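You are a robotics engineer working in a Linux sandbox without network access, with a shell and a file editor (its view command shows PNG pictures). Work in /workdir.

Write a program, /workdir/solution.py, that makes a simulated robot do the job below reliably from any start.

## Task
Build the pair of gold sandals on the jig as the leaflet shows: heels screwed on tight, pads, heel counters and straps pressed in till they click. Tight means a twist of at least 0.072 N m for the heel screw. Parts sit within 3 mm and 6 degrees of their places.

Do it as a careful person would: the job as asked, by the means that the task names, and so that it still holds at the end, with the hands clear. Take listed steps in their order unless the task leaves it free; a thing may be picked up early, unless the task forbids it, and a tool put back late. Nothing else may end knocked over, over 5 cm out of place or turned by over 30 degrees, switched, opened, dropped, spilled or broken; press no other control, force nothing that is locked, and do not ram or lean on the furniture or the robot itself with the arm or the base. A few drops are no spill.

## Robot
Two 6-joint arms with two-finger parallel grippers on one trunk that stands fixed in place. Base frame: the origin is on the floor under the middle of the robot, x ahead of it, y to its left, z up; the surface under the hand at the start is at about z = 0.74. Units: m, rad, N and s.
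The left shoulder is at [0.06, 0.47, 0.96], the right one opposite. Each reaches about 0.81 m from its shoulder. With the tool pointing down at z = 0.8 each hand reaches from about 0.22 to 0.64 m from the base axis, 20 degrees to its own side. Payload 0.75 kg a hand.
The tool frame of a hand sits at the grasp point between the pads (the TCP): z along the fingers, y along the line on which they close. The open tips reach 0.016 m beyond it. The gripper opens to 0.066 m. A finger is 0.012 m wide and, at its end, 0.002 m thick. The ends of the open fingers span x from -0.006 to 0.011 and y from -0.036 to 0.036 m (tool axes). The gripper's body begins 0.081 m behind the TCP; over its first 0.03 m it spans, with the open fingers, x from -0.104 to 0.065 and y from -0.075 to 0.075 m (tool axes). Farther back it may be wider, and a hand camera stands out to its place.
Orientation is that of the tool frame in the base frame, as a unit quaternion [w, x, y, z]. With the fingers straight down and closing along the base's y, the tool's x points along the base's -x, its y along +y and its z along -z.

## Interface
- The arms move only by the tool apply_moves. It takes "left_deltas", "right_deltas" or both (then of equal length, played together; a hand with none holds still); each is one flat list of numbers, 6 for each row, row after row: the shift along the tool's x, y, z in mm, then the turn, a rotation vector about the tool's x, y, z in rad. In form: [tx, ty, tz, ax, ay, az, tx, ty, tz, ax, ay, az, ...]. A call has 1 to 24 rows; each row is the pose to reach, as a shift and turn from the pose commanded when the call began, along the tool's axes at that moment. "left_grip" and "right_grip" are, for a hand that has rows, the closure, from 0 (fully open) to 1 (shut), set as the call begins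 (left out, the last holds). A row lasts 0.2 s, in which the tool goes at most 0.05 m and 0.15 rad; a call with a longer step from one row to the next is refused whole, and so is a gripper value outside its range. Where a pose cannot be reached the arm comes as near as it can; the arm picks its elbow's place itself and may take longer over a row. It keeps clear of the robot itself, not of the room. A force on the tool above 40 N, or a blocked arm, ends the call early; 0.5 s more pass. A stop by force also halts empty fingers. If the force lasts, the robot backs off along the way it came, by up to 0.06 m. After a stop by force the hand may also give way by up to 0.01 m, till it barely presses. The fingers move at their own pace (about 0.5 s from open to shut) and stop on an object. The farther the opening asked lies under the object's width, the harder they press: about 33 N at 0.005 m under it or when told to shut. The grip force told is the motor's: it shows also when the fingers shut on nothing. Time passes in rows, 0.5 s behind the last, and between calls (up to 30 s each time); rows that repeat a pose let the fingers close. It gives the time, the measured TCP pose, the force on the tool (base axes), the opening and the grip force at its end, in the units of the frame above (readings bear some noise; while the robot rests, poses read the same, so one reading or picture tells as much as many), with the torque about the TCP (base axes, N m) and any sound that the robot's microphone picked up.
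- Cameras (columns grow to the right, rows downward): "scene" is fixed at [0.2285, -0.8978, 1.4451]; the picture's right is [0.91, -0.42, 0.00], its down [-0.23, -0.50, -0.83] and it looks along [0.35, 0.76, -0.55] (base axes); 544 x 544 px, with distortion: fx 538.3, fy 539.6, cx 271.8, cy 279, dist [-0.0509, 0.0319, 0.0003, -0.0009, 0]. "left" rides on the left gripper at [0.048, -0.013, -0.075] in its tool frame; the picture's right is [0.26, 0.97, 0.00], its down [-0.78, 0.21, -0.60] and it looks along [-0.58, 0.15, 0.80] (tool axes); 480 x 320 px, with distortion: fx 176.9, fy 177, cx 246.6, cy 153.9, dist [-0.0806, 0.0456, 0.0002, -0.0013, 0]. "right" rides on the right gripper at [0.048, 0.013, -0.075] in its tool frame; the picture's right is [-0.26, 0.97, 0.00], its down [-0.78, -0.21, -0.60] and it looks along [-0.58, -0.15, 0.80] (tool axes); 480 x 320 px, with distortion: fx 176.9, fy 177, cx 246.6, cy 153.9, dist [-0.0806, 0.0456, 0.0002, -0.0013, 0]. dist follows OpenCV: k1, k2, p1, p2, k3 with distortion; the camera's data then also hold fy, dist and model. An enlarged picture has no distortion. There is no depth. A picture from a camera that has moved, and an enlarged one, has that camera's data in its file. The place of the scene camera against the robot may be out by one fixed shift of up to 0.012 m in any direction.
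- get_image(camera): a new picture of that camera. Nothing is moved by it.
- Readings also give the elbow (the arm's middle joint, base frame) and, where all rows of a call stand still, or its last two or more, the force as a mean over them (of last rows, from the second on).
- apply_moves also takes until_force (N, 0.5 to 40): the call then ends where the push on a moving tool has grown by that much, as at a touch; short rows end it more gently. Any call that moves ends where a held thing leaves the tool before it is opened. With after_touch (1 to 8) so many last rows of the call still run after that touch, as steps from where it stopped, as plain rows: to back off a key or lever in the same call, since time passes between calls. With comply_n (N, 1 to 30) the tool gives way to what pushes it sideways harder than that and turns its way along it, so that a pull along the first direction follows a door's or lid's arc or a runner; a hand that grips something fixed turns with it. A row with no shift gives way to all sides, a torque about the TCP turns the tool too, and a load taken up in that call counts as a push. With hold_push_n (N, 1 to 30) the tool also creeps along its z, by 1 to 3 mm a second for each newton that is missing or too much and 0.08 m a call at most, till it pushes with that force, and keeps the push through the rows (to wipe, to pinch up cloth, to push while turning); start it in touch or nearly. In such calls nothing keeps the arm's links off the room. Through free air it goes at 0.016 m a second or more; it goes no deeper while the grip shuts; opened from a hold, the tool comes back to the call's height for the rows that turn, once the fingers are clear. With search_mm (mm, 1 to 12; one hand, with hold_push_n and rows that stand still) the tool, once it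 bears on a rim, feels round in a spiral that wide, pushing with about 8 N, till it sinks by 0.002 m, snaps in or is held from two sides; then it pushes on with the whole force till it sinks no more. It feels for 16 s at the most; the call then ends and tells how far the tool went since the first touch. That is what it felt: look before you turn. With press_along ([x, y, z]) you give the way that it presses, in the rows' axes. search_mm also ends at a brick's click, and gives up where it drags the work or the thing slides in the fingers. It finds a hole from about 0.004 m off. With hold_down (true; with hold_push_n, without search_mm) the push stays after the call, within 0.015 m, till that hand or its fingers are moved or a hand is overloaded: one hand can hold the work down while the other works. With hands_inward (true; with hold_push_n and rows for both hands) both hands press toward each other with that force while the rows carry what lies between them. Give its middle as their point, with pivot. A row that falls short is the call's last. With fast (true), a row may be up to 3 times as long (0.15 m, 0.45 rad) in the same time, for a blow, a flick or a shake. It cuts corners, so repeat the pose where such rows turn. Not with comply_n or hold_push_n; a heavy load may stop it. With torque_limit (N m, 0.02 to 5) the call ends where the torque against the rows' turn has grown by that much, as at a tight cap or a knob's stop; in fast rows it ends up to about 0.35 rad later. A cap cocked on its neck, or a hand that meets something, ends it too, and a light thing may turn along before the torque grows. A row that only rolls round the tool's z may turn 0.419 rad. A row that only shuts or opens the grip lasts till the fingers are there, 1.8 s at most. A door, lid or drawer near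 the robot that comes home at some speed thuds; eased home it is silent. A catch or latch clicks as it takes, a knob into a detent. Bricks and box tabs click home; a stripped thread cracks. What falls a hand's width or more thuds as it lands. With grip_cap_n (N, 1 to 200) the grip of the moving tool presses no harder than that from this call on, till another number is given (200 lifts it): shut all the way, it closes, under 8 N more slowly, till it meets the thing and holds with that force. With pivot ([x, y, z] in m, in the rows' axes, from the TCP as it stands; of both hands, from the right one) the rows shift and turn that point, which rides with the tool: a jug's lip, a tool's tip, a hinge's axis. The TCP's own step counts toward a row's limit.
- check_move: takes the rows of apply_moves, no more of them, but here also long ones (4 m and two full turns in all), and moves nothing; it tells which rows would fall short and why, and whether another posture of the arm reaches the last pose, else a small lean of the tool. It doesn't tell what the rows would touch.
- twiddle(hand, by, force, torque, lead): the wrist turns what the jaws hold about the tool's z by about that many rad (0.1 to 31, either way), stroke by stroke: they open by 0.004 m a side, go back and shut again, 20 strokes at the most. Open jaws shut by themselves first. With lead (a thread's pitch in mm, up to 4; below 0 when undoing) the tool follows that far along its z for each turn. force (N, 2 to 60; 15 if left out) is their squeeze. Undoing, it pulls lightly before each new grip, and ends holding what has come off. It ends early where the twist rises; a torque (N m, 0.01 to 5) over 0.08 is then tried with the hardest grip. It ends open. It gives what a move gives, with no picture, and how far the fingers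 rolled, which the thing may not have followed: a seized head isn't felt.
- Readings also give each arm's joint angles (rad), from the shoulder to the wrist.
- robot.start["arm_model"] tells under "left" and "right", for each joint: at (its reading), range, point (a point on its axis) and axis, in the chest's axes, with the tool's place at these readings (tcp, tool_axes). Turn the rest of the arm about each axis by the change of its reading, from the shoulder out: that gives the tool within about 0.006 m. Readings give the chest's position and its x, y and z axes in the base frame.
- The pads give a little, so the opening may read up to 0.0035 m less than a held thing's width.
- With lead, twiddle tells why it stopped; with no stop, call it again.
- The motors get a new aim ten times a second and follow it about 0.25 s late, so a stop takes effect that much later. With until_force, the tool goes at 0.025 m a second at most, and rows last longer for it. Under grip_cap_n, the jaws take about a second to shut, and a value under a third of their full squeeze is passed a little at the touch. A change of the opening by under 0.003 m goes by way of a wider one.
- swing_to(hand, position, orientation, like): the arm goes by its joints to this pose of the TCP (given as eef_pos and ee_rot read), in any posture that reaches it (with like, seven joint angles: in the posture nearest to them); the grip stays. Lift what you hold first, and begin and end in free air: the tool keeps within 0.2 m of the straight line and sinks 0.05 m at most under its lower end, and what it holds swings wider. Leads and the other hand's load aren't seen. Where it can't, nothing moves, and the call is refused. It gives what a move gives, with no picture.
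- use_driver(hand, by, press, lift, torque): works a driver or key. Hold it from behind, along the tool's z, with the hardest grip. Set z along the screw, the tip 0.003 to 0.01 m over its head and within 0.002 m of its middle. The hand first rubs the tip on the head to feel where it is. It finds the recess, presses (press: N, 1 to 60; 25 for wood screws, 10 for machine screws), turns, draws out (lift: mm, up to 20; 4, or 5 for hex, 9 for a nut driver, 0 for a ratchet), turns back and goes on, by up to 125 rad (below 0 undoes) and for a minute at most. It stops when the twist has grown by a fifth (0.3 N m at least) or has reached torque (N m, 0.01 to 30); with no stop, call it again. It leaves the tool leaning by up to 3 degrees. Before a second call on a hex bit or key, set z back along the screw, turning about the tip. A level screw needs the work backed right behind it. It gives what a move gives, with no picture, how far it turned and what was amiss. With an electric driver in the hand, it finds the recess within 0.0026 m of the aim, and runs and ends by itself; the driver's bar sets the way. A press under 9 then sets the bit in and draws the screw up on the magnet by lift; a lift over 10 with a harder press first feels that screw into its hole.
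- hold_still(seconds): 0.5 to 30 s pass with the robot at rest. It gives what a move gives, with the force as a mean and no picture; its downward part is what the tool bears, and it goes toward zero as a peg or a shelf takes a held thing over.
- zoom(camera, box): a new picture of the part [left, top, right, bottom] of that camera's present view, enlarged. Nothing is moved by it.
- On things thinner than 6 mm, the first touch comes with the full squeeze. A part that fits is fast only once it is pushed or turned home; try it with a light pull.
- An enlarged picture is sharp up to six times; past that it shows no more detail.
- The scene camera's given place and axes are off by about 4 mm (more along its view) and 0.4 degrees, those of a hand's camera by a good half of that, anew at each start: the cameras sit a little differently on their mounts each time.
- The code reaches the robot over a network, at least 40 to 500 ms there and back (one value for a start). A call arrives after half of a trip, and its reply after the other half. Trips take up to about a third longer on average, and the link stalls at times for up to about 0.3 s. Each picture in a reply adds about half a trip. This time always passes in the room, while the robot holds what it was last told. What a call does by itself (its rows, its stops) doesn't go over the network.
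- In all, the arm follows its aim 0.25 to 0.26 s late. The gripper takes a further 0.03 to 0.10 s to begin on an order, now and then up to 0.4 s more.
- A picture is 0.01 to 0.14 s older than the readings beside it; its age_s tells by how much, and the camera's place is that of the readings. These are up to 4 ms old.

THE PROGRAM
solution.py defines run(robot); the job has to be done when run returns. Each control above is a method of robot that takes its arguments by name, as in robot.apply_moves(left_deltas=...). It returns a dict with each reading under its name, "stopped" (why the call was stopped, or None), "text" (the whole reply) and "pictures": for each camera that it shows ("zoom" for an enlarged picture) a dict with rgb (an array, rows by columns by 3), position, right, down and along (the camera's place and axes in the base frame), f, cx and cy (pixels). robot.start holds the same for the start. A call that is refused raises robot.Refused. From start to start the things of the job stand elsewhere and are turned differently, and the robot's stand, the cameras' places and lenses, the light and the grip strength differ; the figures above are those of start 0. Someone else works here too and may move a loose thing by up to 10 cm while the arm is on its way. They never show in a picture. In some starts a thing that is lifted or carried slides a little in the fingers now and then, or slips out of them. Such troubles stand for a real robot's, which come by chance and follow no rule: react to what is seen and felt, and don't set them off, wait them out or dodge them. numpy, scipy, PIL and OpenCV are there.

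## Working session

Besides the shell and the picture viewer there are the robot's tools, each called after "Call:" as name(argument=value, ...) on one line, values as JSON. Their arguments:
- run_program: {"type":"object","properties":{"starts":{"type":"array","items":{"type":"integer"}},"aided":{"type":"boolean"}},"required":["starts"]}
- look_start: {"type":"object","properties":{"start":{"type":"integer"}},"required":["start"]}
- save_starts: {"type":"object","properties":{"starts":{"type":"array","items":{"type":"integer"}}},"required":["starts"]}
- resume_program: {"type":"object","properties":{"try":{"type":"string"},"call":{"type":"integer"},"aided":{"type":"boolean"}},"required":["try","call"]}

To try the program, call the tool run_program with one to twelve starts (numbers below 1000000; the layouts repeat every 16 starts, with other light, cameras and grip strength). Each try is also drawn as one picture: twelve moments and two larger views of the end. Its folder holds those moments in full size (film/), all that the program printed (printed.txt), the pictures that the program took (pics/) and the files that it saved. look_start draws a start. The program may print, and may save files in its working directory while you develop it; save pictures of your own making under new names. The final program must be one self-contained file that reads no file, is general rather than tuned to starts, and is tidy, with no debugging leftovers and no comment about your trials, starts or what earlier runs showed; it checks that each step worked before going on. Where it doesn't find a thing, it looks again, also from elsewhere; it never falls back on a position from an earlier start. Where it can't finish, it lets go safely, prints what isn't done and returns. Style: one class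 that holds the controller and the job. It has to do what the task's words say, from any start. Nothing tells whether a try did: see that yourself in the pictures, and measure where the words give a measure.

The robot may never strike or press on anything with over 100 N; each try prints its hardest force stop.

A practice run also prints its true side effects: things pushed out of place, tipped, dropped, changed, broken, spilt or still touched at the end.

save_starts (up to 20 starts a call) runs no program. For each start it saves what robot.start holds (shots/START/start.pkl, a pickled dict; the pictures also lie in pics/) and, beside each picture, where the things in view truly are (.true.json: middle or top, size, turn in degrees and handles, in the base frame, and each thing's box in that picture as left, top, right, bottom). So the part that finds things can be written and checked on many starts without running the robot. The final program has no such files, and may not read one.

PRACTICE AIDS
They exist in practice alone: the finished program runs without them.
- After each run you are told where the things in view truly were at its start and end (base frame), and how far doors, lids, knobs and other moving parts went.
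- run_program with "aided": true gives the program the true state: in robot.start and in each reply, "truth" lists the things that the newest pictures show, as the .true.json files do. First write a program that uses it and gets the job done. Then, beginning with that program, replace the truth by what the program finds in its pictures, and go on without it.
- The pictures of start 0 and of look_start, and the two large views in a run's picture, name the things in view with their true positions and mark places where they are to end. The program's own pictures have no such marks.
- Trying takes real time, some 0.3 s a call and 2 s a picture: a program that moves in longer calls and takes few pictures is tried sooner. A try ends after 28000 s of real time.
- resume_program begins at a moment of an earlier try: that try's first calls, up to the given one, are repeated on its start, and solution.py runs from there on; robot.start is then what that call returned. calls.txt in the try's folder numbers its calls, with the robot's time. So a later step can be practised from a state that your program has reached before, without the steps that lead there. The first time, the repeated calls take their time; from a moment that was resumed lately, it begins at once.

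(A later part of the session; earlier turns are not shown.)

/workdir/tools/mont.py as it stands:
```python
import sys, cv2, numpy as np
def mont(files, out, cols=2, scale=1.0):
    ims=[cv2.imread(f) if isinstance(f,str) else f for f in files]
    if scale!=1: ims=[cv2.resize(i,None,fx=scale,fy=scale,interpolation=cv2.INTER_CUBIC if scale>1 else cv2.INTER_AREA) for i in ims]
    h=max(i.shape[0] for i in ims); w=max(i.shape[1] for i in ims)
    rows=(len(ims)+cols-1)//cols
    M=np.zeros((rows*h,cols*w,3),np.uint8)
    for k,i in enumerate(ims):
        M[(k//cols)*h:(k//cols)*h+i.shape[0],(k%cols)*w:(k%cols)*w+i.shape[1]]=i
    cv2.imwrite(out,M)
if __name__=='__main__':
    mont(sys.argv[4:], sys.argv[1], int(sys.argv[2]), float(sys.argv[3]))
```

View /workdir/tmp/a.png

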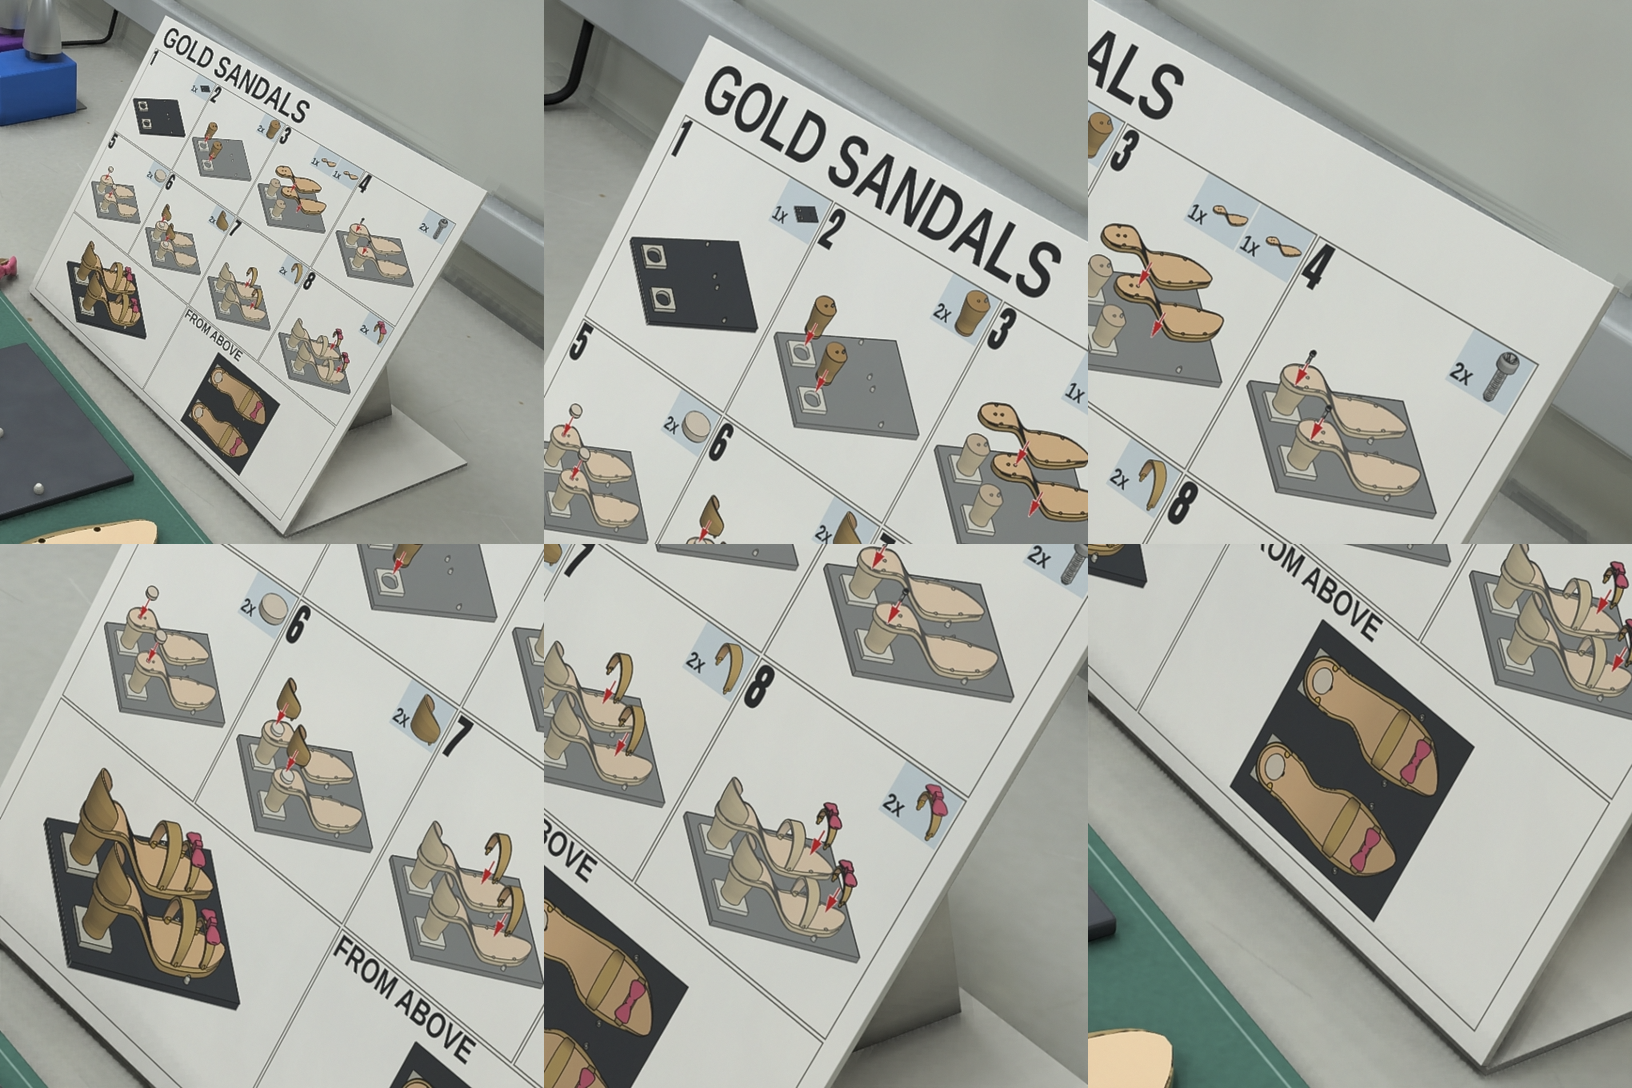

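View /workdir/tmp/b.png

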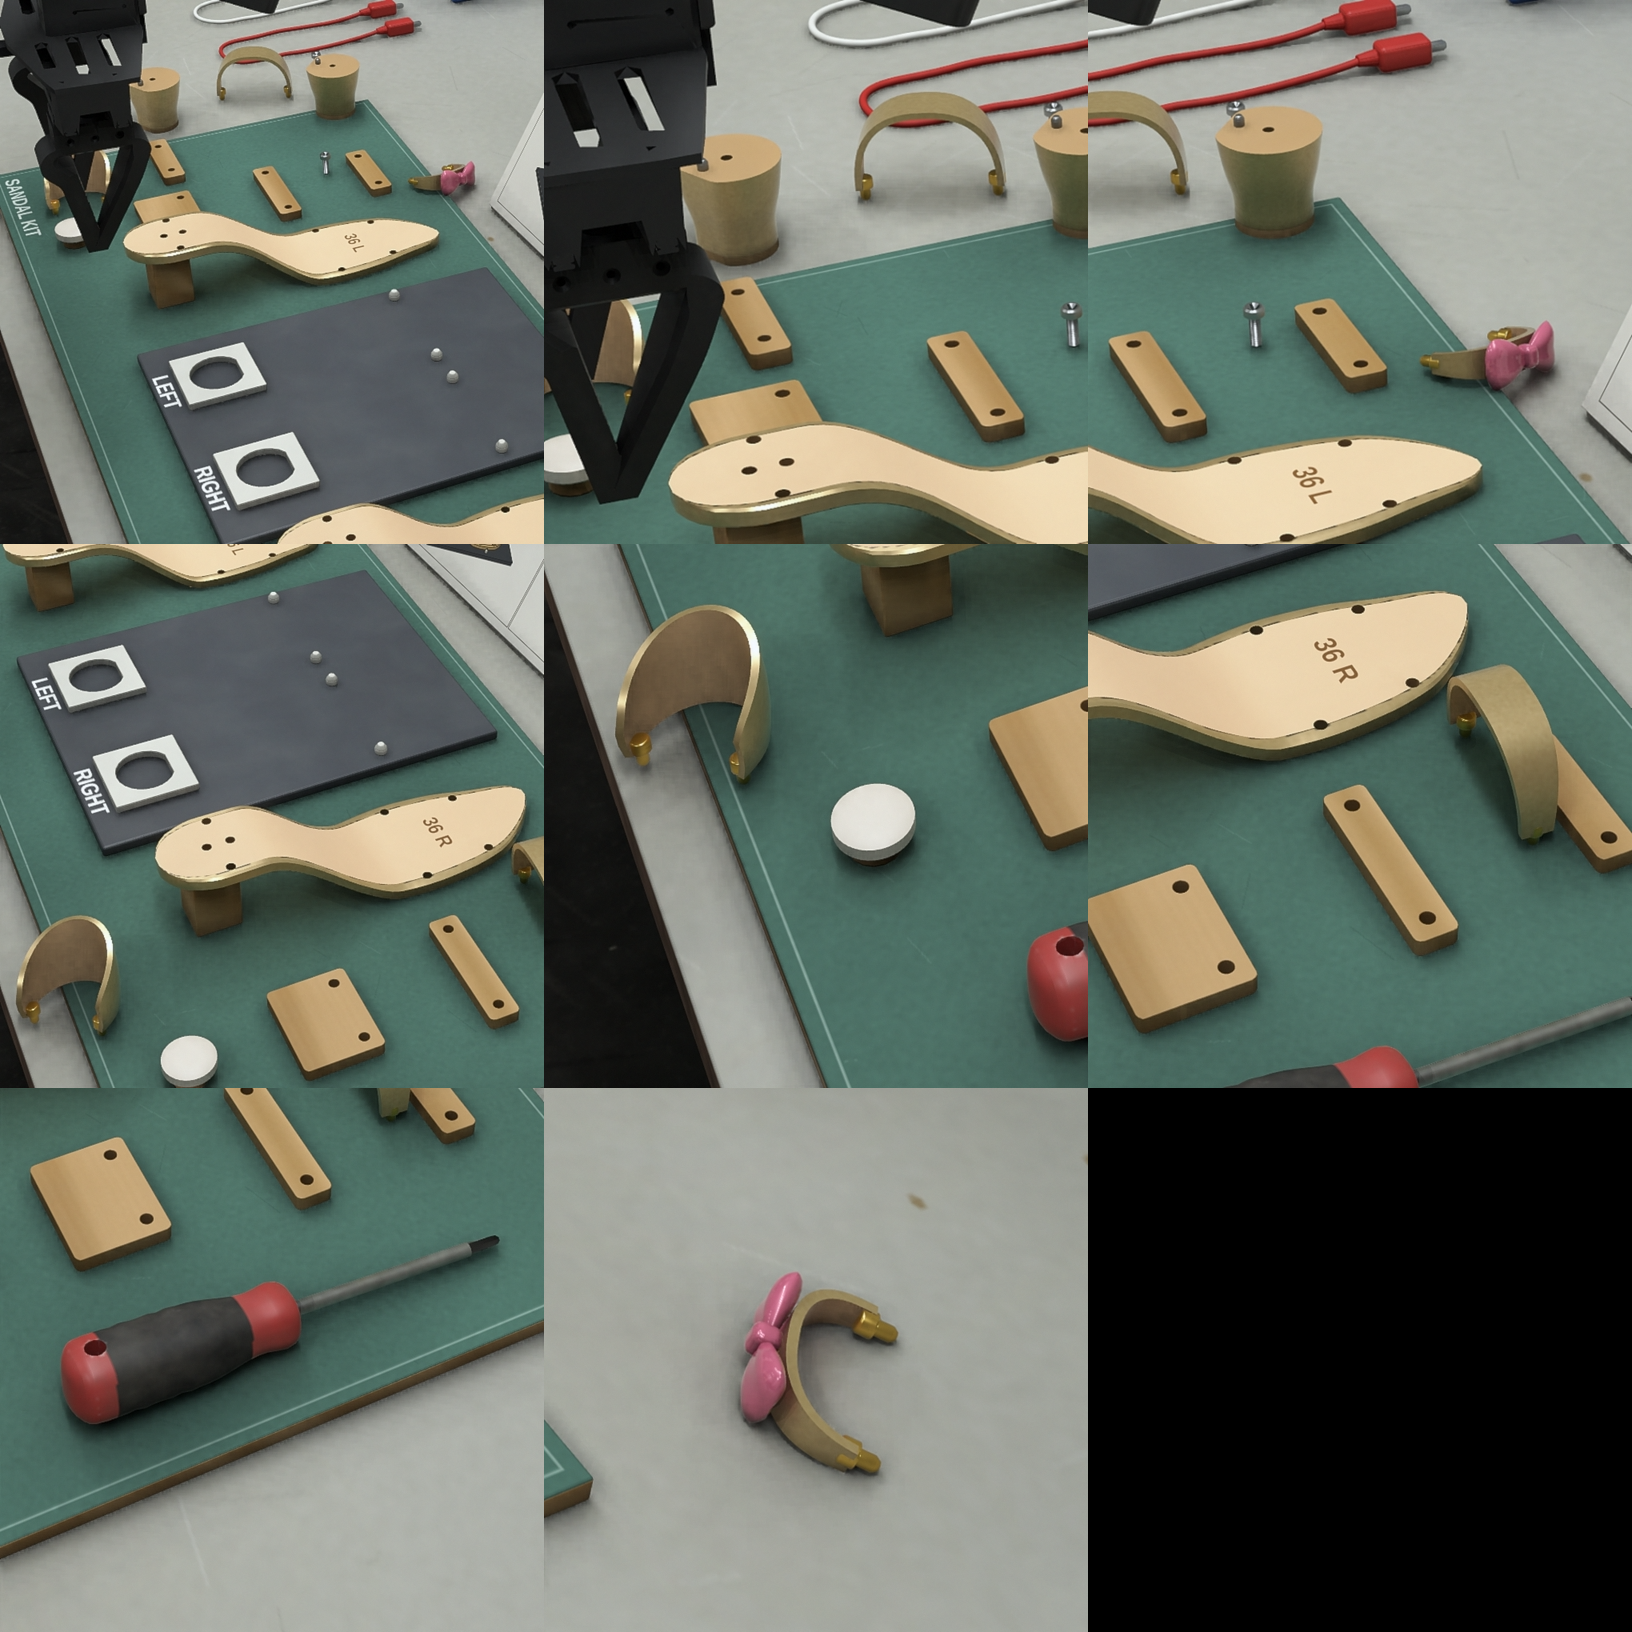

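```bash
cd /workdir && python3 - <<'EOF'
import json,pickle
for s in range(16):
    th={}
    L=[]
    for c in ['scene','left','right']:
        for t in json.load(open(f'shots/{s}/pics/000_{c}.true.json'))['things']:
            k=(t['name'],tuple(t['centre']))
            if k not in th: th[k]=t; t['cams']=''
            th[k]['cams']+=c[0]
    st=pickle.load(open(f'shots/{s}/start.pkl','rb'))
    print('START',s, st['pictures']['scene']['position'], st['pictures']['scene']['along'],st['chest position'])
    for k,t in sorted(th.items()):
        print('   ',t['name'][:12].ljust(12),t['centre'],t['yaw'],t['tilt'],t['foot_top_z'][0],t['cams'], t['size'] if s<2 else '')
EOF
```

```text
START 0 [ 0.2285 -0.8978  1.4451] [ 0.3519  0.755  -0.5533] [-0.0001, 0.0, 0.96]
    block heel   [0.478, 0.409, 0.765] 120.0 0 0.74 slr [0.046, 0.043, 0.05]
    block heel   [0.626, 0.349, 0.774] 47.0 0 0.749 slr [0.046, 0.043, 0.05]
    bow strap    [0.667, 0.193, 0.753] -148.0 80 0.732 slr [0.057, 0.022, 0.04]
    bow strap    [0.74, -0.474, 0.747] 43.0 75 0.732 slr [0.057, 0.022, 0.04]
    cross screwd [0.49, -0.438, 0.764] 0.0 0 0.749 slr [0.204, 0.034, 0.031]
    heel counter [0.326, -0.271, 0.769] 138.0 9 0.74 slr [0.054, 0.042, 0.048]
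    heel counter [0.384, 0.288, 0.77] 166.0 11 0.742 slr [0.054, 0.042, 0.048]
    heel pad     [0.365, -0.345, 0.761] -90.0 0 0.757 slr [0.029, 0.029, 0.008]
    heel pad     [0.365, 0.225, 0.761] -90.0 0 0.757 slr [0.029, 0.029, 0.008]
    left sandal  [0.505, 0.12, 0.775] -90.0 0 0.749 slr [0.074, 0.24, 0.053]
    right sandal [0.505, -0.24, 0.775] -90.0 0 0.749 slr [0.074, 0.24, 0.053]
    sandal jig   [0.505, -0.06, 0.756] -90.0 0 0.749 slr [0.216, 0.27, 0.015]
    sandal kit b [0.49, -0.06, 0.767] -90.0 0 0.74 slr [0.84, 0.34, 0.054]
    wide strap   [0.571, 0.42, 0.764] 160.0 0 0.74 slr [0.069, 0.022, 0.048]
    wide strap   [0.589, -0.323, 0.773] -94.0 0 0.749 slr [0.069, 0.022, 0.048]
START 1 [-0.063  -0.6639  1.9203] [ 0.348   0.5365 -0.7688] [0.0, -0.0, 0.96]
    block heel   [0.685, 0.257, 0.765] -169.0 0 0.74 slr [0.046, 0.043, 0.05]
    block heel   [0.718, 0.352, 0.765] -102.0 0 0.74 slr [0.046, 0.043, 0.05]
    bow strap    [0.284, 0.167, 0.756] -65.0 75 0.741 slr [0.057, 0.022, 0.04]
    bow strap    [0.536, -0.327, 0.77] -168.0 6 0.748 slr [0.057, 0.022, 0.04]
    cross screwd [0.44, -0.388, 0.764] 0.0 0 0.749 slr [0.204, 0.034, 0.031]
    heel counter [0.416, -0.273, 0.774] -114.0 2 0.749 slr [0.054, 0.042, 0.048]
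    heel counter [0.565, 0.297, 0.774] -74.0 2 0.749 slr [0.054, 0.042, 0.048]
    heel pad     [0.315, -0.295, 0.761] -90.0 0 0.757 slr [0.029, 0.029, 0.008]
    heel pad     [0.315, 0.275, 0.761] -90.0 0 0.757 slr [0.029, 0.029, 0.008]
    heel screw   [0.275, 0.043, 0.758] -159.0 0 0.749 slr [0.009, 0.009, 0.019]
    left sandal  [0.455, 0.17, 0.775] -90.0 0 0.749 slr [0.074, 0.24, 0.053]
    right sandal [0.455, -0.19, 0.775] -90.0 0 0.749 slr [0.074, 0.24, 0.053]
    sandal jig   [0.455, -0.01, 0.756] -90.0 0 0.749 slr [0.216, 0.27, 0.015]
    sandal kit b [0.44, -0.01, 0.767] -90.0 0 0.74 slr [0.84, 0.34, 0.054]
    wide strap   [0.323, 0.336, 0.773] 129.0 0 0.749 slr [0.069, 0.022, 0.048]
    wide strap   [0.48, -0.295, 0.775] -90.0 0 0.75 slr [0.069, 0.022, 0.048]
START 2 [ 0.2669 -0.8909  1.2043] [ 0.274   0.8765 -0.3959] [-0.0001, -0.0, 0.9599]
    block heel   [0.519, 0.273, 0.774] 74.0 0 0.749 slr 
    block heel   [0.675, 0.286, 0.765] 104.0 0 0.74 slr 
    bow strap    [0.402, 0.372, 0.758] 65.0 85 0.733 slr 
    bow strap    [0.56, -0.324, 0.769] -15.0 0 0.749 slr 
    heel counter [0.443, 0.275, 0.77] -120.0 11 0.742 slr 
    heel counter [0.678, -0.392, 0.76] 83.0 89 0.732 slr 
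    heel pad     [0.315, -0.345, 0.761] -90.0 0 0.757 slr 
    heel pad     [0.315, 0.225, 0.761] -90.0 0 0.757 slr 
    heel screw   [0.381, 0.46, 0.749] 172.0 0 0.74 slr 
    heel screw   [0.607, 0.208, 0.758] -5.0 0 0.749 slr 
    left sandal  [0.455, 0.12, 0.775] -90.0 0 0.749 slr 
    right sandal [0.455, -0.24, 0.775] -90.0 0 0.749 slr 
    sandal jig   [0.455, -0.06, 0.756] -90.0 0 0.749 slr 
    sandal kit b [0.44, -0.06, 0.767] -90.0 0 0.74 slr 
    wide strap   [0.424, -0.34, 0.773] 106.0 0 0.749 slr 
    wide strap   [0.6, 0.401, 0.764] -121.0 0 0.74 slr 
START 3 [0.167  1.3147 1.1886] [ 0.2262 -0.9434 -0.2424] [0.0, -0.0001, 0.9598]
    block heel   [0.557, 0.451, 0.765] -5.0 0 0.74 slr 
    block heel   [0.638, 0.436, 0.765] 118.0 0 0.74 slr 
    bow strap    [0.319, 0.159, 0.755] 141.0 75 0.737 slr 
    bow strap    [0.625, -0.322, 0.769] 92.0 0 0.749 slr 
    heel counter [0.333, -0.254, 0.77] -169.0 10 0.741 slr 
    heel counter [0.393, 0.298, 0.77] -127.0 11 0.742 slr 
    heel pad     [0.365, -0.345, 0.761] -90.0 0 0.757 slr 
    heel pad     [0.365, 0.225, 0.761] -90.0 0 0.757 slr 
    heel screw   [0.523, 0.402, 0.749] 12.0 0 0.74 slr 
    heel screw   [0.571, 0.358, 0.758] -36.0 0 0.749 slr 
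    left sandal  [0.505, 0.12, 0.775] -90.0 0 0.749 slr 
    right sandal [0.505, -0.24, 0.775] -90.0 0 0.749 slr 
    sandal jig   [0.505, -0.06, 0.756] -90.0 0 0.749 slr 
    sandal kit b [0.49, -0.06, 0.767] -90.0 0 0.74 slr 
    wide strap   [0.61, 0.198, 0.773] 159.0 0 0.749 slr 
    wide strap   [0.702, -0.372, 0.764] 139.0 0 0.74 slr 
START 4 [-0.013  -0.5437  1.6483] [ 0.4036  0.5    -0.7663] [-0.0001, 0.0001, 0.9601]
    block heel   [0.509, 0.355, 0.765] -74.0 0 0.74 slr 
    block heel   [0.523, 0.173, 0.774] -39.0 0 0.749 slr 
    bow strap    [0.289, 0.117, 0.769] -107.0 0 0.749 slr 
    bow strap    [0.521, -0.418, 0.769] -96.0 0 0.749 slr 
    cross screwd [0.44, -0.488, 0.764] 0.0 0 0.749 slr 
    heel counter [0.33, 0.337, 0.764] 120.0 24 0.731 slr 
    heel counter [0.385, -0.416, 0.775] 123.0 0 0.75 slr 
    heel pad     [0.315, -0.395, 0.761] -90.0 0 0.757 slr 
    heel pad     [0.315, 0.175, 0.761] -90.0 0 0.757 slr 
    heel screw   [0.296, 0.021, 0.758] -4.0 0 0.749 slr 
    left sandal  [0.455, 0.07, 0.775] -90.0 0 0.749 slr 
    right sandal [0.455, -0.29, 0.775] -90.0 0 0.749 slr 
    sandal jig   [0.455, -0.11, 0.756] -90.0 0 0.749 slr 
    sandal kit b [0.44, -0.11, 0.767] -90.0 0 0.74 slr 
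    wide strap   [0.599, -0.472, 0.773] -91.0 0 0.749 slr 
    wide strap   [0.661, 0.195, 0.764] -150.0 0 0.74 slr 
START 5 [0.2757 0.725  1.4049] [ 0.2925 -0.7303 -0.6173] [0.0, 0.0001, 0.96]
    block heel   [0.431, 0.237, 0.774] -65.0 0 0.749 slr 
    block heel   [0.635, 0.361, 0.765] 98.0 0 0.74 slr 
    bow strap    [0.448, 0.332, 0.76] 29.0 0 0.74 slr 
    bow strap    [0.66, -0.395, 0.771] -90.0 0 0.75 slr 
    heel counter [0.687, 0.162, 0.77] -90.0 11 0.742 slr 
    heel counter [0.768, -0.39, 0.76] 62.0 89 0.732 slr 
    heel pad     [0.415, -0.395, 0.761] -90.0 0 0.757 slr 
    heel pad     [0.415, 0.175, 0.761] -90.0 0 0.757 slr 
    heel screw   [0.578, 0.288, 0.758] -132.0 0 0.749 slr 
    heel screw   [0.609, 0.296, 0.758] -1.0 0 0.749 slr 
    left sandal  [0.555, 0.07, 0.775] -90.0 0 0.749 slr 
    right sandal [0.555, -0.29, 0.775] -90.0 0 0.749 slr 
    sandal jig   [0.555, -0.11, 0.756] -90.0 0 0.749 slr 
    sandal kit b [0.54, -0.11, 0.767] -90.0 0 0.74 slr 
    wide strap   [0.547, -0.407, 0.773] 64.0 0 0.749 slr 
    wide strap   [0.759, 0.269, 0.764] -158.0 0 0.74 slr 
START 6 [-0.1766 -0.7331  1.7605] [ 0.456   0.591  -0.6654] [0.0, -0.0001, 0.96]
    block heel   [0.339, 0.504, 0.765] -179.0 0 0.74 slr 
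    block heel   [0.483, 0.546, 0.765] -64.0 0 0.74 slr 
    bow strap    [0.347, -0.296, 0.769] -178.0 0 0.749 slr 
    bow strap    [0.51, 0.379, 0.769] 127.0 0 0.749 slr 
    heel counter [0.565, 0.545, 0.76] -173.0 89 0.732 slr 
    heel counter [0.582, -0.271, 0.761] 153.0 90 0.732 slr 
    heel pad     [0.265, -0.245, 0.761] -90.0 0 0.757 slr 
    heel pad     [0.265, 0.325, 0.761] -90.0 0 0.757 slr 
    heel screw   [0.266, 0.382, 0.758] -14.0 0 0.749 slr 
    heel screw   [0.395, 0.349, 0.758] 162.0 0 0.749 slr 
    left sandal  [0.405, 0.22, 0.775] -90.0 0 0.749 slr 
    right sandal [0.405, -0.14, 0.775] -90.0 0 0.749 slr 
    sandal jig   [0.405, 0.04, 0.756] -90.0 0 0.749 slr 
    sandal kit b [0.39, 0.04, 0.767] -90.0 0 0.74 slr 
    wide strap   [0.362, 0.415, 0.773] 53.0 0 0.749 slr 
    wide strap   [0.445, -0.257, 0.773] 158.0 0 0.749 slr 
START 7 [ 0.1965 -0.745   1.4956] [ 0.3216  0.6656 -0.6734] [0.0001, 0.0001, 0.96]
    block heel   [0.394, 0.42, 0.765] 56.0 0 0.74 slr 
    block heel   [0.716, 0.207, 0.765] -155.0 0 0.74 slr 
    bow strap    [0.346, 0.233, 0.769] 157.0 0 0.749 slr 
    bow strap    [0.488, -0.417, 0.77] 57.0 2 0.749 slr 
    heel counter [0.293, -0.317, 0.77] 88.0 11 0.742 slr 
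    heel counter [0.648, 0.164, 0.761] -109.0 11 0.733 slr 
    heel pad     [0.315, -0.395, 0.761] -90.0 0 0.757 slr 
    heel pad     [0.315, 0.175, 0.761] -90.0 0 0.757 slr 
    left sandal  [0.455, 0.07, 0.775] -90.0 0 0.749 slr 
    right sandal [0.455, -0.29, 0.775] -90.0 0 0.749 slr 
    sandal jig   [0.455, -0.11, 0.756] -90.0 0 0.749 slr 
    sandal kit b [0.44, -0.11, 0.767] -90.0 0 0.74 slr 
    wide strap   [0.327, 0.292, 0.773] -157.0 0 0.749 slr 
    wide strap   [0.635, -0.441, 0.751] -103.0 89 0.738 slr 
START 8 [ 0.3129 -0.7668  1.5013] [ 0.2009  0.688  -0.6974] [0.0001, -0.0, 0.9599]
    block heel   [0.509, 0.329, 0.774] 80.0 0 0.749 slr 
    block heel   [0.715, 0.194, 0.761] 141.0 81 0.732 slr 
    bow strap    [0.412, 0.336, 0.769] 49.0 0 0.749 slr 
    bow strap    [0.661, -0.451, 0.753] -178.0 72 0.731 slr 
    heel counter [0.334, -0.429, 0.77] -113.0 11 0.742 slr 
    heel counter [0.55, 0.212, 0.774] -36.0 2 0.749 slr 
    heel pad     [0.365, -0.345, 0.761] -90.0 0 0.757 slr 
    heel pad     [0.365, 0.225, 0.761] -90.0 0 0.757 slr 
    heel screw   [0.296, 0.099, 0.749] -47.0 0 0.74 slr 
    left sandal  [0.505, 0.12, 0.775] -90.0 0 0.749 slr 
    right sandal [0.505, -0.24, 0.775] -90.0 0 0.749 slr 
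    sandal jig   [0.505, -0.06, 0.756] -90.0 0 0.749 slr 
    sandal kit b [0.49, -0.06, 0.767] -90.0 0 0.74 slr 
    wide strap   [0.549, -0.366, 0.774] 5.0 1 0.749 slr 
    wide strap   [0.698, 0.353, 0.748] -126.0 83 0.735 slr 
START 9 [0.1239 0.8772 1.9012] [ 0.2006 -0.5786 -0.7906] [0.0001, 0.0002, 0.9601]
    block heel   [0.59, 0.418, 0.76] 179.0 82 0.728 slr 
    block heel   [0.682, 0.217, 0.765] 72.0 0 0.74 slr 
    bow strap    [0.531, 0.401, 0.76] 86.0 0 0.74 slr 
    bow strap    [0.609, -0.365, 0.753] 11.0 72 0.731 slr 
    heel counter [0.359, 0.44, 0.76] -147.0 89 0.732 slr 
    heel counter [0.583, -0.418, 0.77] -94.0 11 0.742 slr 
    heel pad     [0.315, -0.345, 0.761] -90.0 0 0.757 slr 
    heel pad     [0.315, 0.225, 0.761] -90.0 0 0.757 slr 
    heel screw   [0.282, 0.326, 0.758] 28.0 0 0.749 slr 
    heel screw   [0.3, 0.156, 0.758] 115.0 0 0.749 slr 
    left sandal  [0.455, 0.12, 0.775] -90.0 0 0.749 slr 
    right sandal [0.455, -0.24, 0.775] -90.0 0 0.749 slr 
    sandal jig   [0.455, -0.06, 0.756] -90.0 0 0.749 slr 
    sandal kit b [0.44, -0.06, 0.767] -90.0 0 0.74 slr 
    wide strap   [0.48, -0.345, 0.775] -90.0 0 0.75 slr 
    wide strap   [0.538, 0.21, 0.76] -61.0 89 0.747 slr 
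START 10 [-0.0061  0.1111  2.2114] [ 0.2857 -0.044  -0.9573] [0.0001, 0.0, 0.9599]
    block heel   [0.438, 0.407, 0.765] -25.0 0 0.74 slr 
    block heel   [0.637, 0.227, 0.765] -137.0 0 0.74 slr 
    bow strap    [0.592, 0.323, 0.747] 93.0 75 0.732 slr 
    bow strap    [0.621, -0.421, 0.747] 47.0 75 0.732 slr 
    cross screwd [0.39, -0.438, 0.764] 0.0 0 0.749 slr 
    heel counter [0.34, -0.345, 0.775] -90.0 0 0.75 slr 
    heel counter [0.343, 0.388, 0.76] 41.0 89 0.732 slr 
    heel pad     [0.265, -0.345, 0.761] -90.0 0 0.757 slr 
    heel pad     [0.265, 0.225, 0.761] -90.0 0 0.757 slr 
    heel screw   [0.383, 0.242, 0.758] -37.0 0 0.749 slr 
    left sandal  [0.405, 0.12, 0.775] -90.0 0 0.749 slr 
    right sandal [0.405, -0.24, 0.775] -90.0 0 0.749 slr 
    sandal jig   [0.405, -0.06, 0.756] -90.0 0 0.749 slr 
    sandal kit b [0.39, -0.06, 0.767] -90.0 0 0.74 slr 
    wide strap   [0.429, -0.372, 0.773] -158.0 0 0.749 slr 
    wide strap   [0.548, 0.352, 0.753] 93.0 86 0.735 slr 
START 11 [-0.144  -0.7162  1.8814] [ 0.4211  0.5246 -0.7399] [-0.0, 0.0001, 0.9599]
    block heel   [0.412, 0.444, 0.765] -4.0 0 0.74 slr 
    block heel   [0.718, 0.243, 0.761] 45.0 81 0.732 slr 
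    bow strap    [0.322, 0.266, 0.755] 91.0 71 0.738 slr 
    bow strap    [0.694, -0.35, 0.76] -54.0 0 0.74 slr 
    heel counter [0.388, 0.314, 0.77] -60.0 11 0.742 slr 
    heel counter [0.464, -0.352, 0.775] -86.0 0 0.75 slr 
    heel pad     [0.365, -0.345, 0.761] -90.0 0 0.757 slr 
    heel pad     [0.365, 0.225, 0.761] -90.0 0 0.757 slr 
    heel screw   [0.302, 0.113, 0.749] -92.0 0 0.74 slr 
    heel screw   [0.409, 0.181, 0.758] -120.0 0 0.749 slr 
    left sandal  [0.505, 0.12, 0.775] -90.0 0 0.749 slr 
    right sandal [0.505, -0.24, 0.775] -90.0 0 0.749 slr 
    sandal jig   [0.505, -0.06, 0.756] -90.0 0 0.749 slr 
    sandal kit b [0.49, -0.06, 0.767] -90.0 0 0.74 slr 
    wide strap   [0.627, -0.338, 0.773] -79.0 0 0.749 slr 
    wide strap   [0.651, 0.401, 0.764] -80.0 0 0.74 slr 
START 12 [0.0454 0.5702 1.7072] [ 0.3724 -0.3451 -0.8615] [-0.0001, 0.0001, 0.96]
    block heel   [0.408, 0.523, 0.765] -102.0 0 0.74 slr 
    block heel   [0.491, 0.504, 0.76] -157.0 81 0.732 slr 
    bow strap    [0.647, -0.232, 0.756] -23.0 75 0.741 slr 
    bow strap    [0.695, 0.362, 0.76] 166.0 0 0.74 slr 
    cross screwd [0.49, -0.338, 0.764] 0.0 0 0.749 slr 
    heel counter [0.385, 0.389, 0.77] 150.0 11 0.742 slr 
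    heel counter [0.503, -0.256, 0.77] 105.0 11 0.742 slr 
    heel pad     [0.365, -0.245, 0.761] -90.0 0 0.757 slr 
    heel pad     [0.365, 0.325, 0.761] -90.0 0 0.757 slr 
    heel screw   [0.551, 0.536, 0.743] -16.0 80 0.737 slr 
    left sandal  [0.505, 0.22, 0.775] -90.0 0 0.749 slr 
    right sandal [0.505, -0.14, 0.775] -90.0 0 0.749 slr 
    sandal jig   [0.505, 0.04, 0.756] -90.0 0 0.749 slr 
    sandal kit b [0.49, 0.04, 0.767] -90.0 0 0.74 slr 
    wide strap   [0.554, 0.32, 0.773] -88.0 0 0.749 slr 
    wide strap   [0.671, -0.329, 0.755] -20.0 77 0.734 slr 
START 13 [0.174  0.9808 1.2266] [ 0.3232 -0.8555 -0.4045] [0.0001, 0.0, 0.9599]
    block heel   [0.641, 0.478, 0.765] -146.0 0 0.74 slr 
    block heel   [0.677, 0.341, 0.765] 48.0 0 0.74 slr 
    bow strap    [0.632, -0.328, 0.76] -110.0 0 0.74 slr 
    bow strap    [0.635, 0.261, 0.76] -111.0 0 0.74 slr 
    heel counter [0.39, -0.295, 0.775] -90.0 0 0.75 slr 
    heel counter [0.449, 0.361, 0.77] 114.0 12 0.742 slr 
    heel pad     [0.315, -0.295, 0.761] -90.0 0 0.757 slr 
    heel pad     [0.315, 0.275, 0.761] -90.0 0 0.757 slr 
    heel screw   [0.29, 0.325, 0.758] -150.0 0 0.749 slr 
    heel screw   [0.384, 0.227, 0.758] 52.0 0 0.749 slr 
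    left sandal  [0.455, 0.17, 0.775] -90.0 0 0.749 slr 
    right sandal [0.455, -0.19, 0.775] -90.0 0 0.749 slr 
    sandal jig   [0.455, -0.01, 0.756] -90.0 0 0.749 slr 
    sandal kit b [0.44, -0.01, 0.767] -90.0 0 0.74 slr 
    wide strap   [0.359, 0.467, 0.764] -139.0 0 0.74 slr 
    wide strap   [0.48, -0.295, 0.775] -90.0 0 0.75 slr 
START 14 [ 0.064  -0.6888  1.973 ] [ 0.2462  0.5124 -0.8227] [-0.0, -0.0002, 0.9599]
    block heel   [0.474, 0.218, 0.774] 41.0 0 0.749 slr 
    block heel   [0.524, 0.403, 0.765] -49.0 0 0.74 slr 
    bow strap    [0.295, 0.305, 0.769] -78.0 0 0.749 slr 
    bow strap    [0.589, -0.399, 0.747] 173.0 75 0.732 slr 
    heel counter [0.243, -0.249, 0.77] 116.0 10 0.741 slr 
    heel counter [0.412, 0.402, 0.76] 93.0 89 0.732 slr 
    heel pad     [0.265, -0.345, 0.761] -90.0 0 0.757 slr 
    heel pad     [0.265, 0.225, 0.761] -90.0 0 0.757 slr 
    left sandal  [0.405, 0.12, 0.775] -90.0 0 0.749 slr Traceback (most recent call last):
  File "<stdin>", line 13, in <module>
KeyError: 'yaw'
```

```bash
cd /workdir && python3 tools/mont.py tmp/a.png 4 0.9 $(for s in $(seq 0 15); do echo shots/$s/pics/000_scene.png; done); python3 -c "
import cv2, scipy, numpy; print(cv2.__version__, scipy.__version__, numpy.__version__)"; pip list 2>/dev/null; which gcc g++ cc
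```

```text
4.12.0 1.16.1 2.3.5which: no gcc in (/usr/local/sbin:/usr/local/bin:/usr/sbin:/usr/bin:/sbin:/bin)
which: no g++ in (/usr/local/sbin:/usr/local/bin:/usr/sbin:/usr/bin:/sbin:/bin)
which: no cc in (/usr/local/sbin:/usr/local/bin:/usr/sbin:/usr/bin:/sbin:/bin)
```

View /workdir/tmp/a.png

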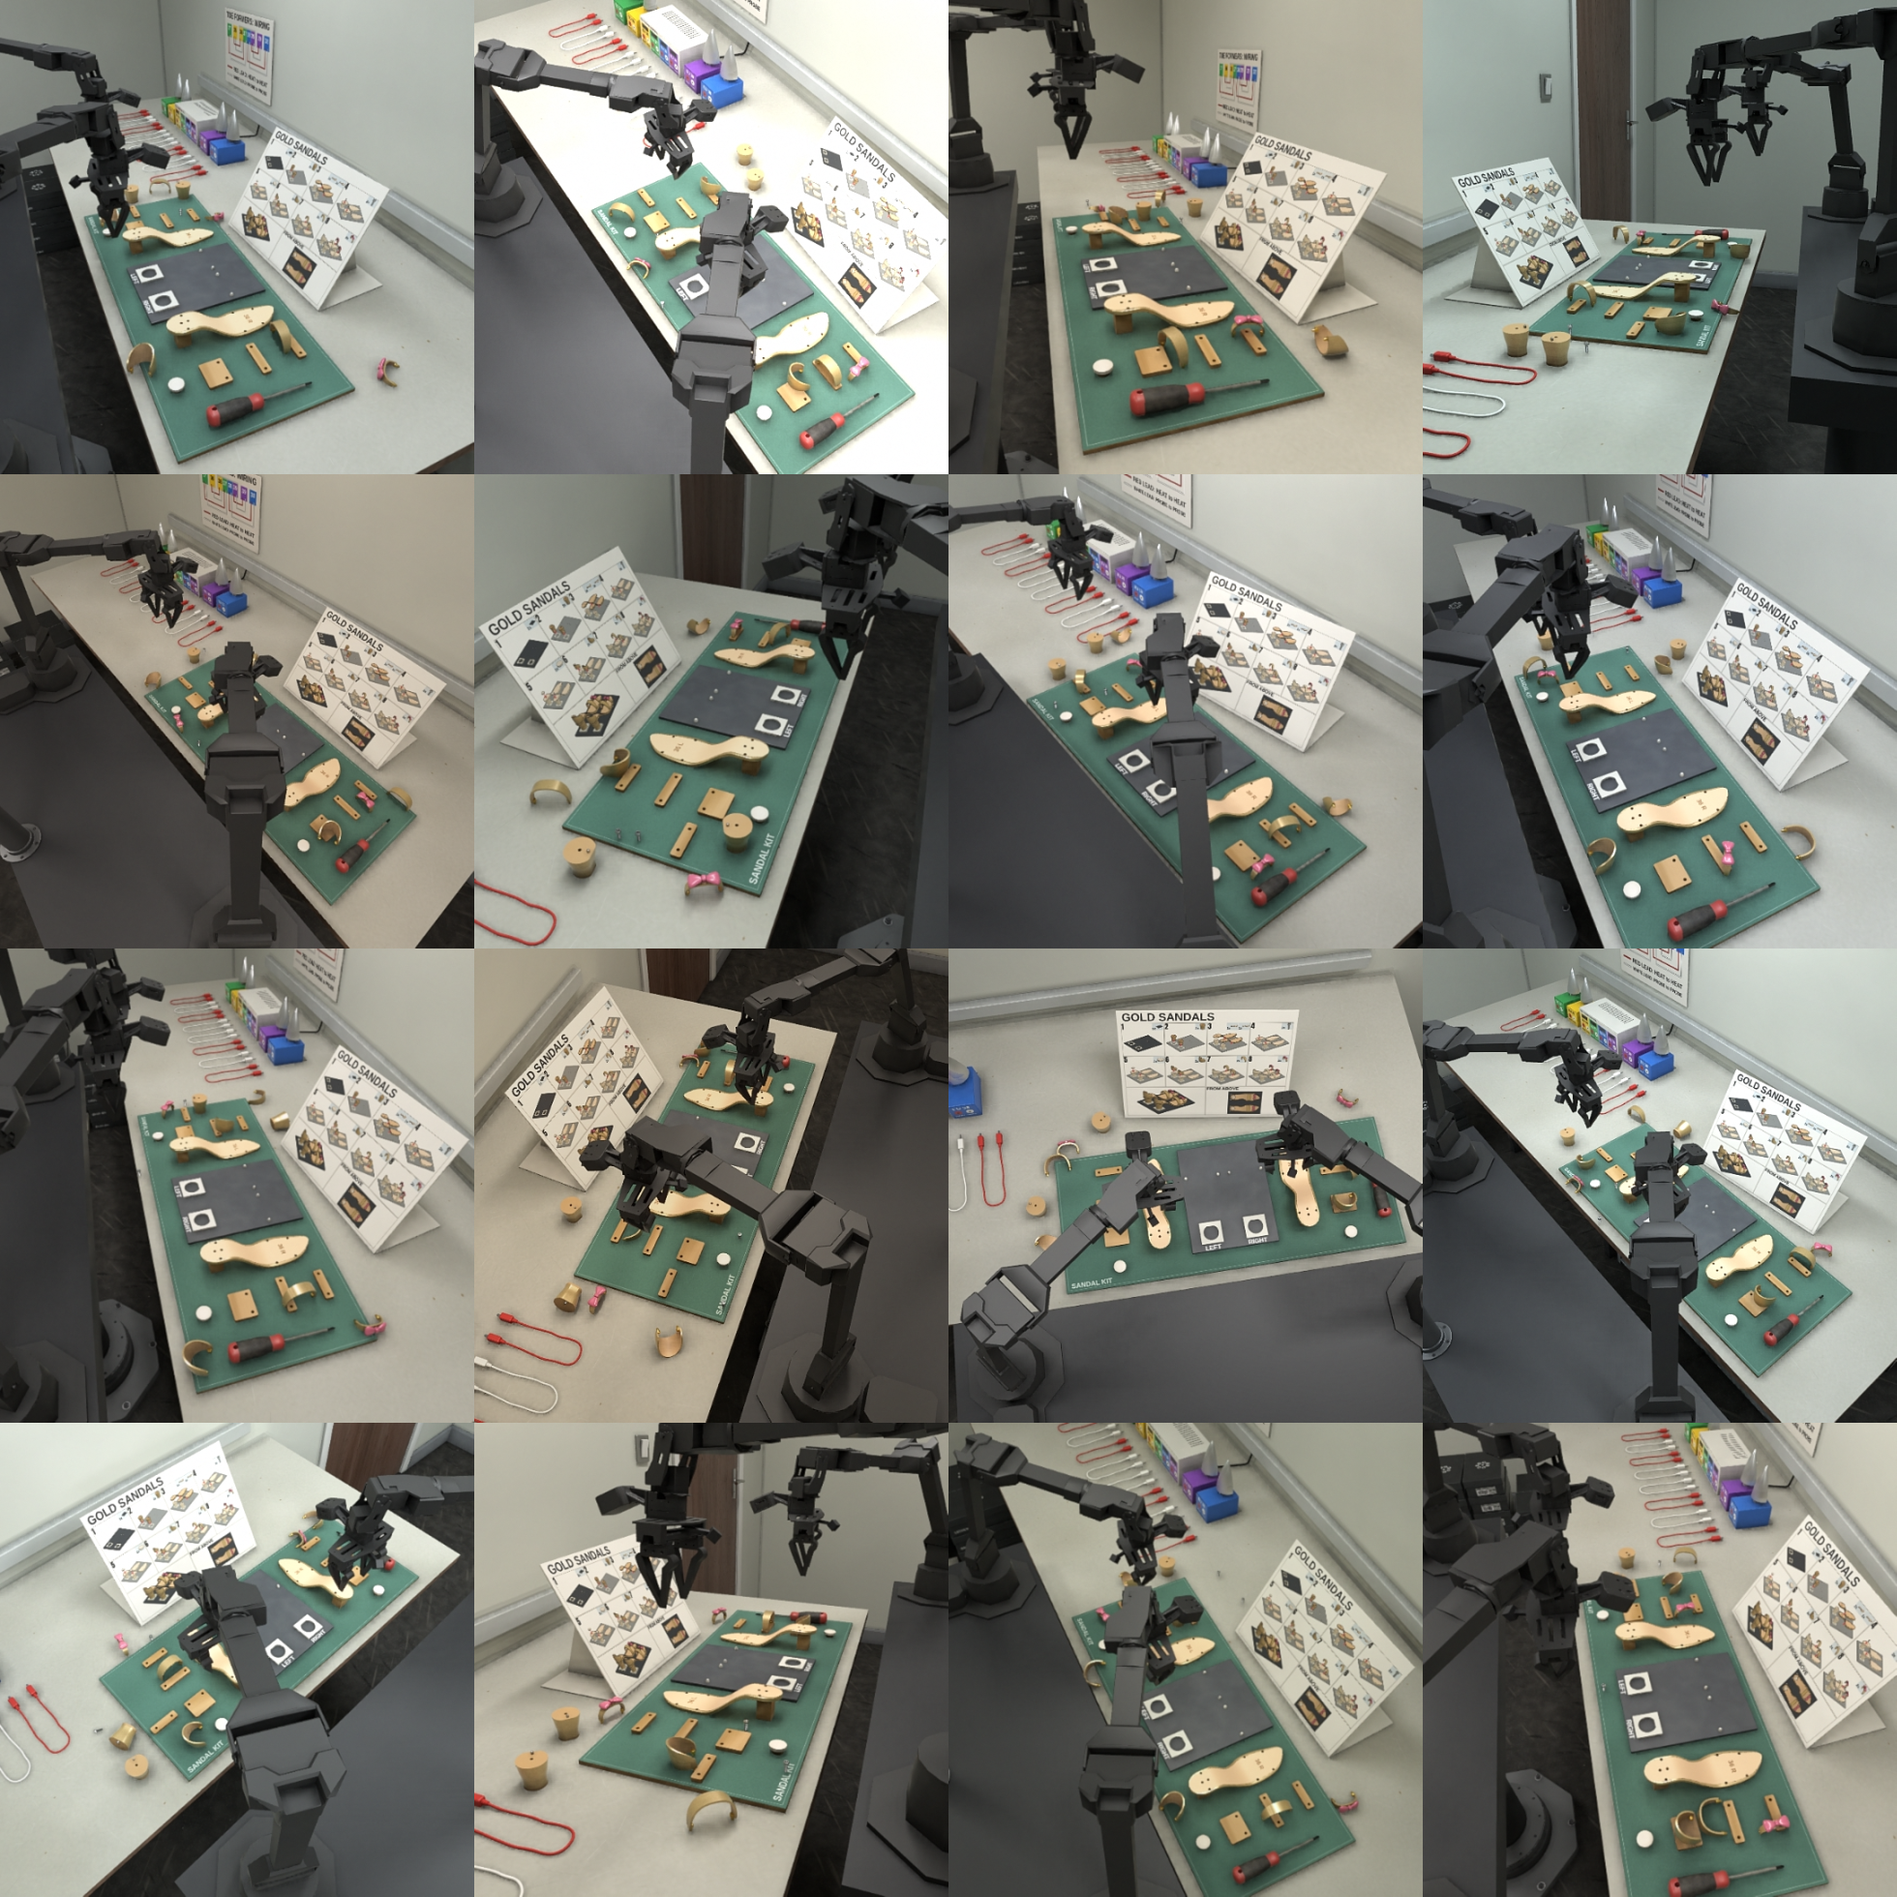

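```bash
cd /workdir && python3 - <<'EOF'
import json,pickle
for s in [14,15]:
    for t in json.load(open(f'shots/{s}/pics/000_scene.true.json'))['things']:
        print(s,t['name'],t.get('centre'),t.get('yaw'),t.get('tilt'), t if 'yaw' not in t else '')
st=pickle.load(open(f'shots/3/start.pkl','rb'))
print(st.keys())
for s in range(6):
    st=pickle.load(open(f'shots/{s}/start.pkl','rb'))
    print({k:v for k,v in st['pictures']['left'].items() if k in('f','fy','cx','cy','dist','model')}, st['pictures']['left']['rgb'].shape,st['pictures']['scene']['rgb'].shape,st['pictures']['scene']['f'])
EOF
cat > solution.py <<'EOF'
import numpy as np, time, os
from scipy.spatial.transform import Rotation as Rot
def run(robot):
    t0=time.time()
    print(os.getcwd(), os.cpu_count())
    a=np.random.rand(1000,1000); t=time.time(); a@a; print('mm',time.time()-t)
    t=time.time(); s=0
    for i in range(3000000): s+=i
    print('loop',time.time()-t)
    def show(r,h='right'):
        print('%.1f'%(time.time()-t0), r['clock'], r[h+'_eef_pos'], r[h+'_ee_rot'], r[h+'_contact_force'], r[h+'_joint angles'], r['stopped'], list(r['pictures']))
    r=robot.apply_moves(right_deltas=[0,0,20,0,0,0, 0,0,40,0,0,0])
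    print(r['text']); print(r.keys()); show(r)
    r=robot.swing_to(hand='right',position=[0.42,-0.2,0.88],orientation=[0,0,1,0])
    print(r['text']); show(r)
    r=robot.hold_still(seconds=1); show(r)
    r=robot.get_image(camera='right'); print(r['text'], r.keys(), time.time()-t0)
    for box in [[0,0,480,320],[80,0,400,320],[160,80,320,240],[120,80,360,240]]:
        r=robot.zoom(camera='right',box=box); p=r['pictures']['zoom']; print(r['text'],p['rgb'].shape,p['f'],p['cx'],p['cy'],p['position'], time.time()-t0)
    for ax in range(3):
        for sg in [1]*6+[-1]*6:
            d=[0]*6; d[ax]=sg*1.0
            r=robot.apply_moves(right_deltas=d); show(r)
        print()
    r=robot.apply_moves(right_deltas=[0]*6,right_grip=1); print(r['text'])
    for box in [[0,0,480,320],[200,80,300,180]]:
        r=robot.zoom(camera='right',box=box)
    r=robot.check_move(right_deltas=[-400,0,0,0,0,0]); print(r)
    for box in [[120,170,320,370],[0,0,200,200]]:
        r=robot.zoom(camera='scene',box=box)
    print(time.time()-t0)
EOF
```

```text
14 block heel [0.474, 0.218, 0.774] 41.0 0 
14 left sandal sole [0.405, 0.12, 0.775] -90.0 0 
14 block heel [0.524, 0.403, 0.765] -49.0 0 
14 right sandal sole [0.405, -0.24, 0.775] -90.0 0 
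14 heel pad [0.265, 0.225, 0.761] -90.0 0 
14 heel counter [0.412, 0.402, 0.76] 93.0 89 
14 wide strap [0.211, 0.157, 0.754] 55.0 94 
14 bow strap [0.295, 0.305, 0.769] -78.0 0 
14 heel pad [0.265, -0.345, 0.761] -90.0 0 
14 heel counter [0.243, -0.249, 0.77] 116.0 10 
14 wide strap [0.435, -0.357, 0.773] -6.0 0 
14 bow strap [0.589, -0.399, 0.747] 173.0 75 
14 sandal jig [0.405, -0.06, 0.756] -90.0 0 
14 sandal kit board [0.39, -0.06, 0.767] -90.0 0 
14 red heater lead [0.54, 0.52, 0.743] None None {'name': 'red heater lead', 'centre': [0.54, 0.52, 0.743], 'corners': [[0.475, 0.538, 0.742], [0.473, 0.501, 0.742], [0.622, 0.496, 0.747], [0.622, 0.544, 0.747]], 'top_z': 0.747, 'box': [220, 129, 269, 155]}
15 block heel [0.466, 0.318, 0.774] -45.0 0 
15 left sandal sole [0.555, 0.12, 0.775] -90.0 0 
15 block heel [0.511, 0.434, 0.765] -163.0 0 
15 right sandal sole [0.555, -0.24, 0.775] -90.0 0 
15 heel pad [0.415, 0.225, 0.761] -90.0 0 
15 heel counter [0.615, 0.299, 0.77] 103.0 11 
15 wide strap [0.676, 0.41, 0.764] 161.0 0 
15 bow strap [0.621, 0.191, 0.769] 5.0 0 
15 heel screw [0.388, 0.001, 0.758] 131.0 0 
15 heel pad [0.415, -0.345, 0.761] -90.0 0 
15 heel counter [0.49, -0.345, 0.775] -90.0 0 
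15 wide strap [0.542, -0.33, 0.757] 82.0 83 
15 bow strap [0.647, -0.374, 0.77] 1.0 2 
15 sandal kit board [0.54, -0.06, 0.767] -90.0 0 
15 sandal jig [0.555, -0.06, 0.756] -90.0 0 
dict_keys(['stopped', 'text', 'clock', 'left_eef_pos', 'left_ee_rot', 'left_contact_force', 'left_moment', 'left_finger_gap', 'left_finger_force', 'left_joint angles', 'left_elbow', 'right_eef_pos', 'right_ee_rot', 'right_contact_force', 'right_moment', 'right_finger_gap', 'right_finger_force', 'right_joint angles', 'right_elbow', 'chest position', 'chest axes', 'pictures', 'arm_model'])
{'f': 176.9, 'cx': 246.6, 'cy': 153.9, 'fy': 177.0, 'dist': array([-0.0806,  0.0456,  0.0002, -0.0013,  0.    ]), 'model': 'radial'} (320, 480, 3) (544, 544, 3) 538.3
{'f': 176.9, 'cx': 246.6, 'cy': 153.9, 'fy': 177.0, 'dist': array([-0.0806,  0.0456,  0.0002, -0.0013,  0.    ]), 'model': 'radial'} (320, 480, 3) (544, 544, 3) 695.4
{'f': 176.9, 'cx': 246.6, 'cy': 153.9, 'fy': 177.0, 'dist': array([-0.0806,  0.0456,  0.0002, -0.0013,  0.    ]), 'model': 'radial'} (320, 480, 3) (544, 544, 3) 515.1
{'f': 176.9, 'cx': 246.6, 'cy': 153.9, 'fy': 177.0, 'dist': array([-0.0806,  0.0456,  0.0002, -0.0013,  0.    ]), 'model': 'radial'} (320, 480, 3) (544, 544, 3) 695.4
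{'f': 176.9, 'cx': 246.6, 'cy': 153.9, 'fy': 177.0, 'dist': array([-0.0806,  0.0456,  0.0002, -0.0013,  0.    ]), 'model': 'radial'} (320, 480, 3) (544, 544, 3) 414.2
{'f': 176.9, 'cx': 246.6, 'cy': 153.9, 'fy': 177.0, 'dist': array([-0.0806,  0.0456,  0.0002, -0.0013,  0.    ]), 'model': 'radial'} (320, 480, 3) (544, 544, 3) 582.1
```

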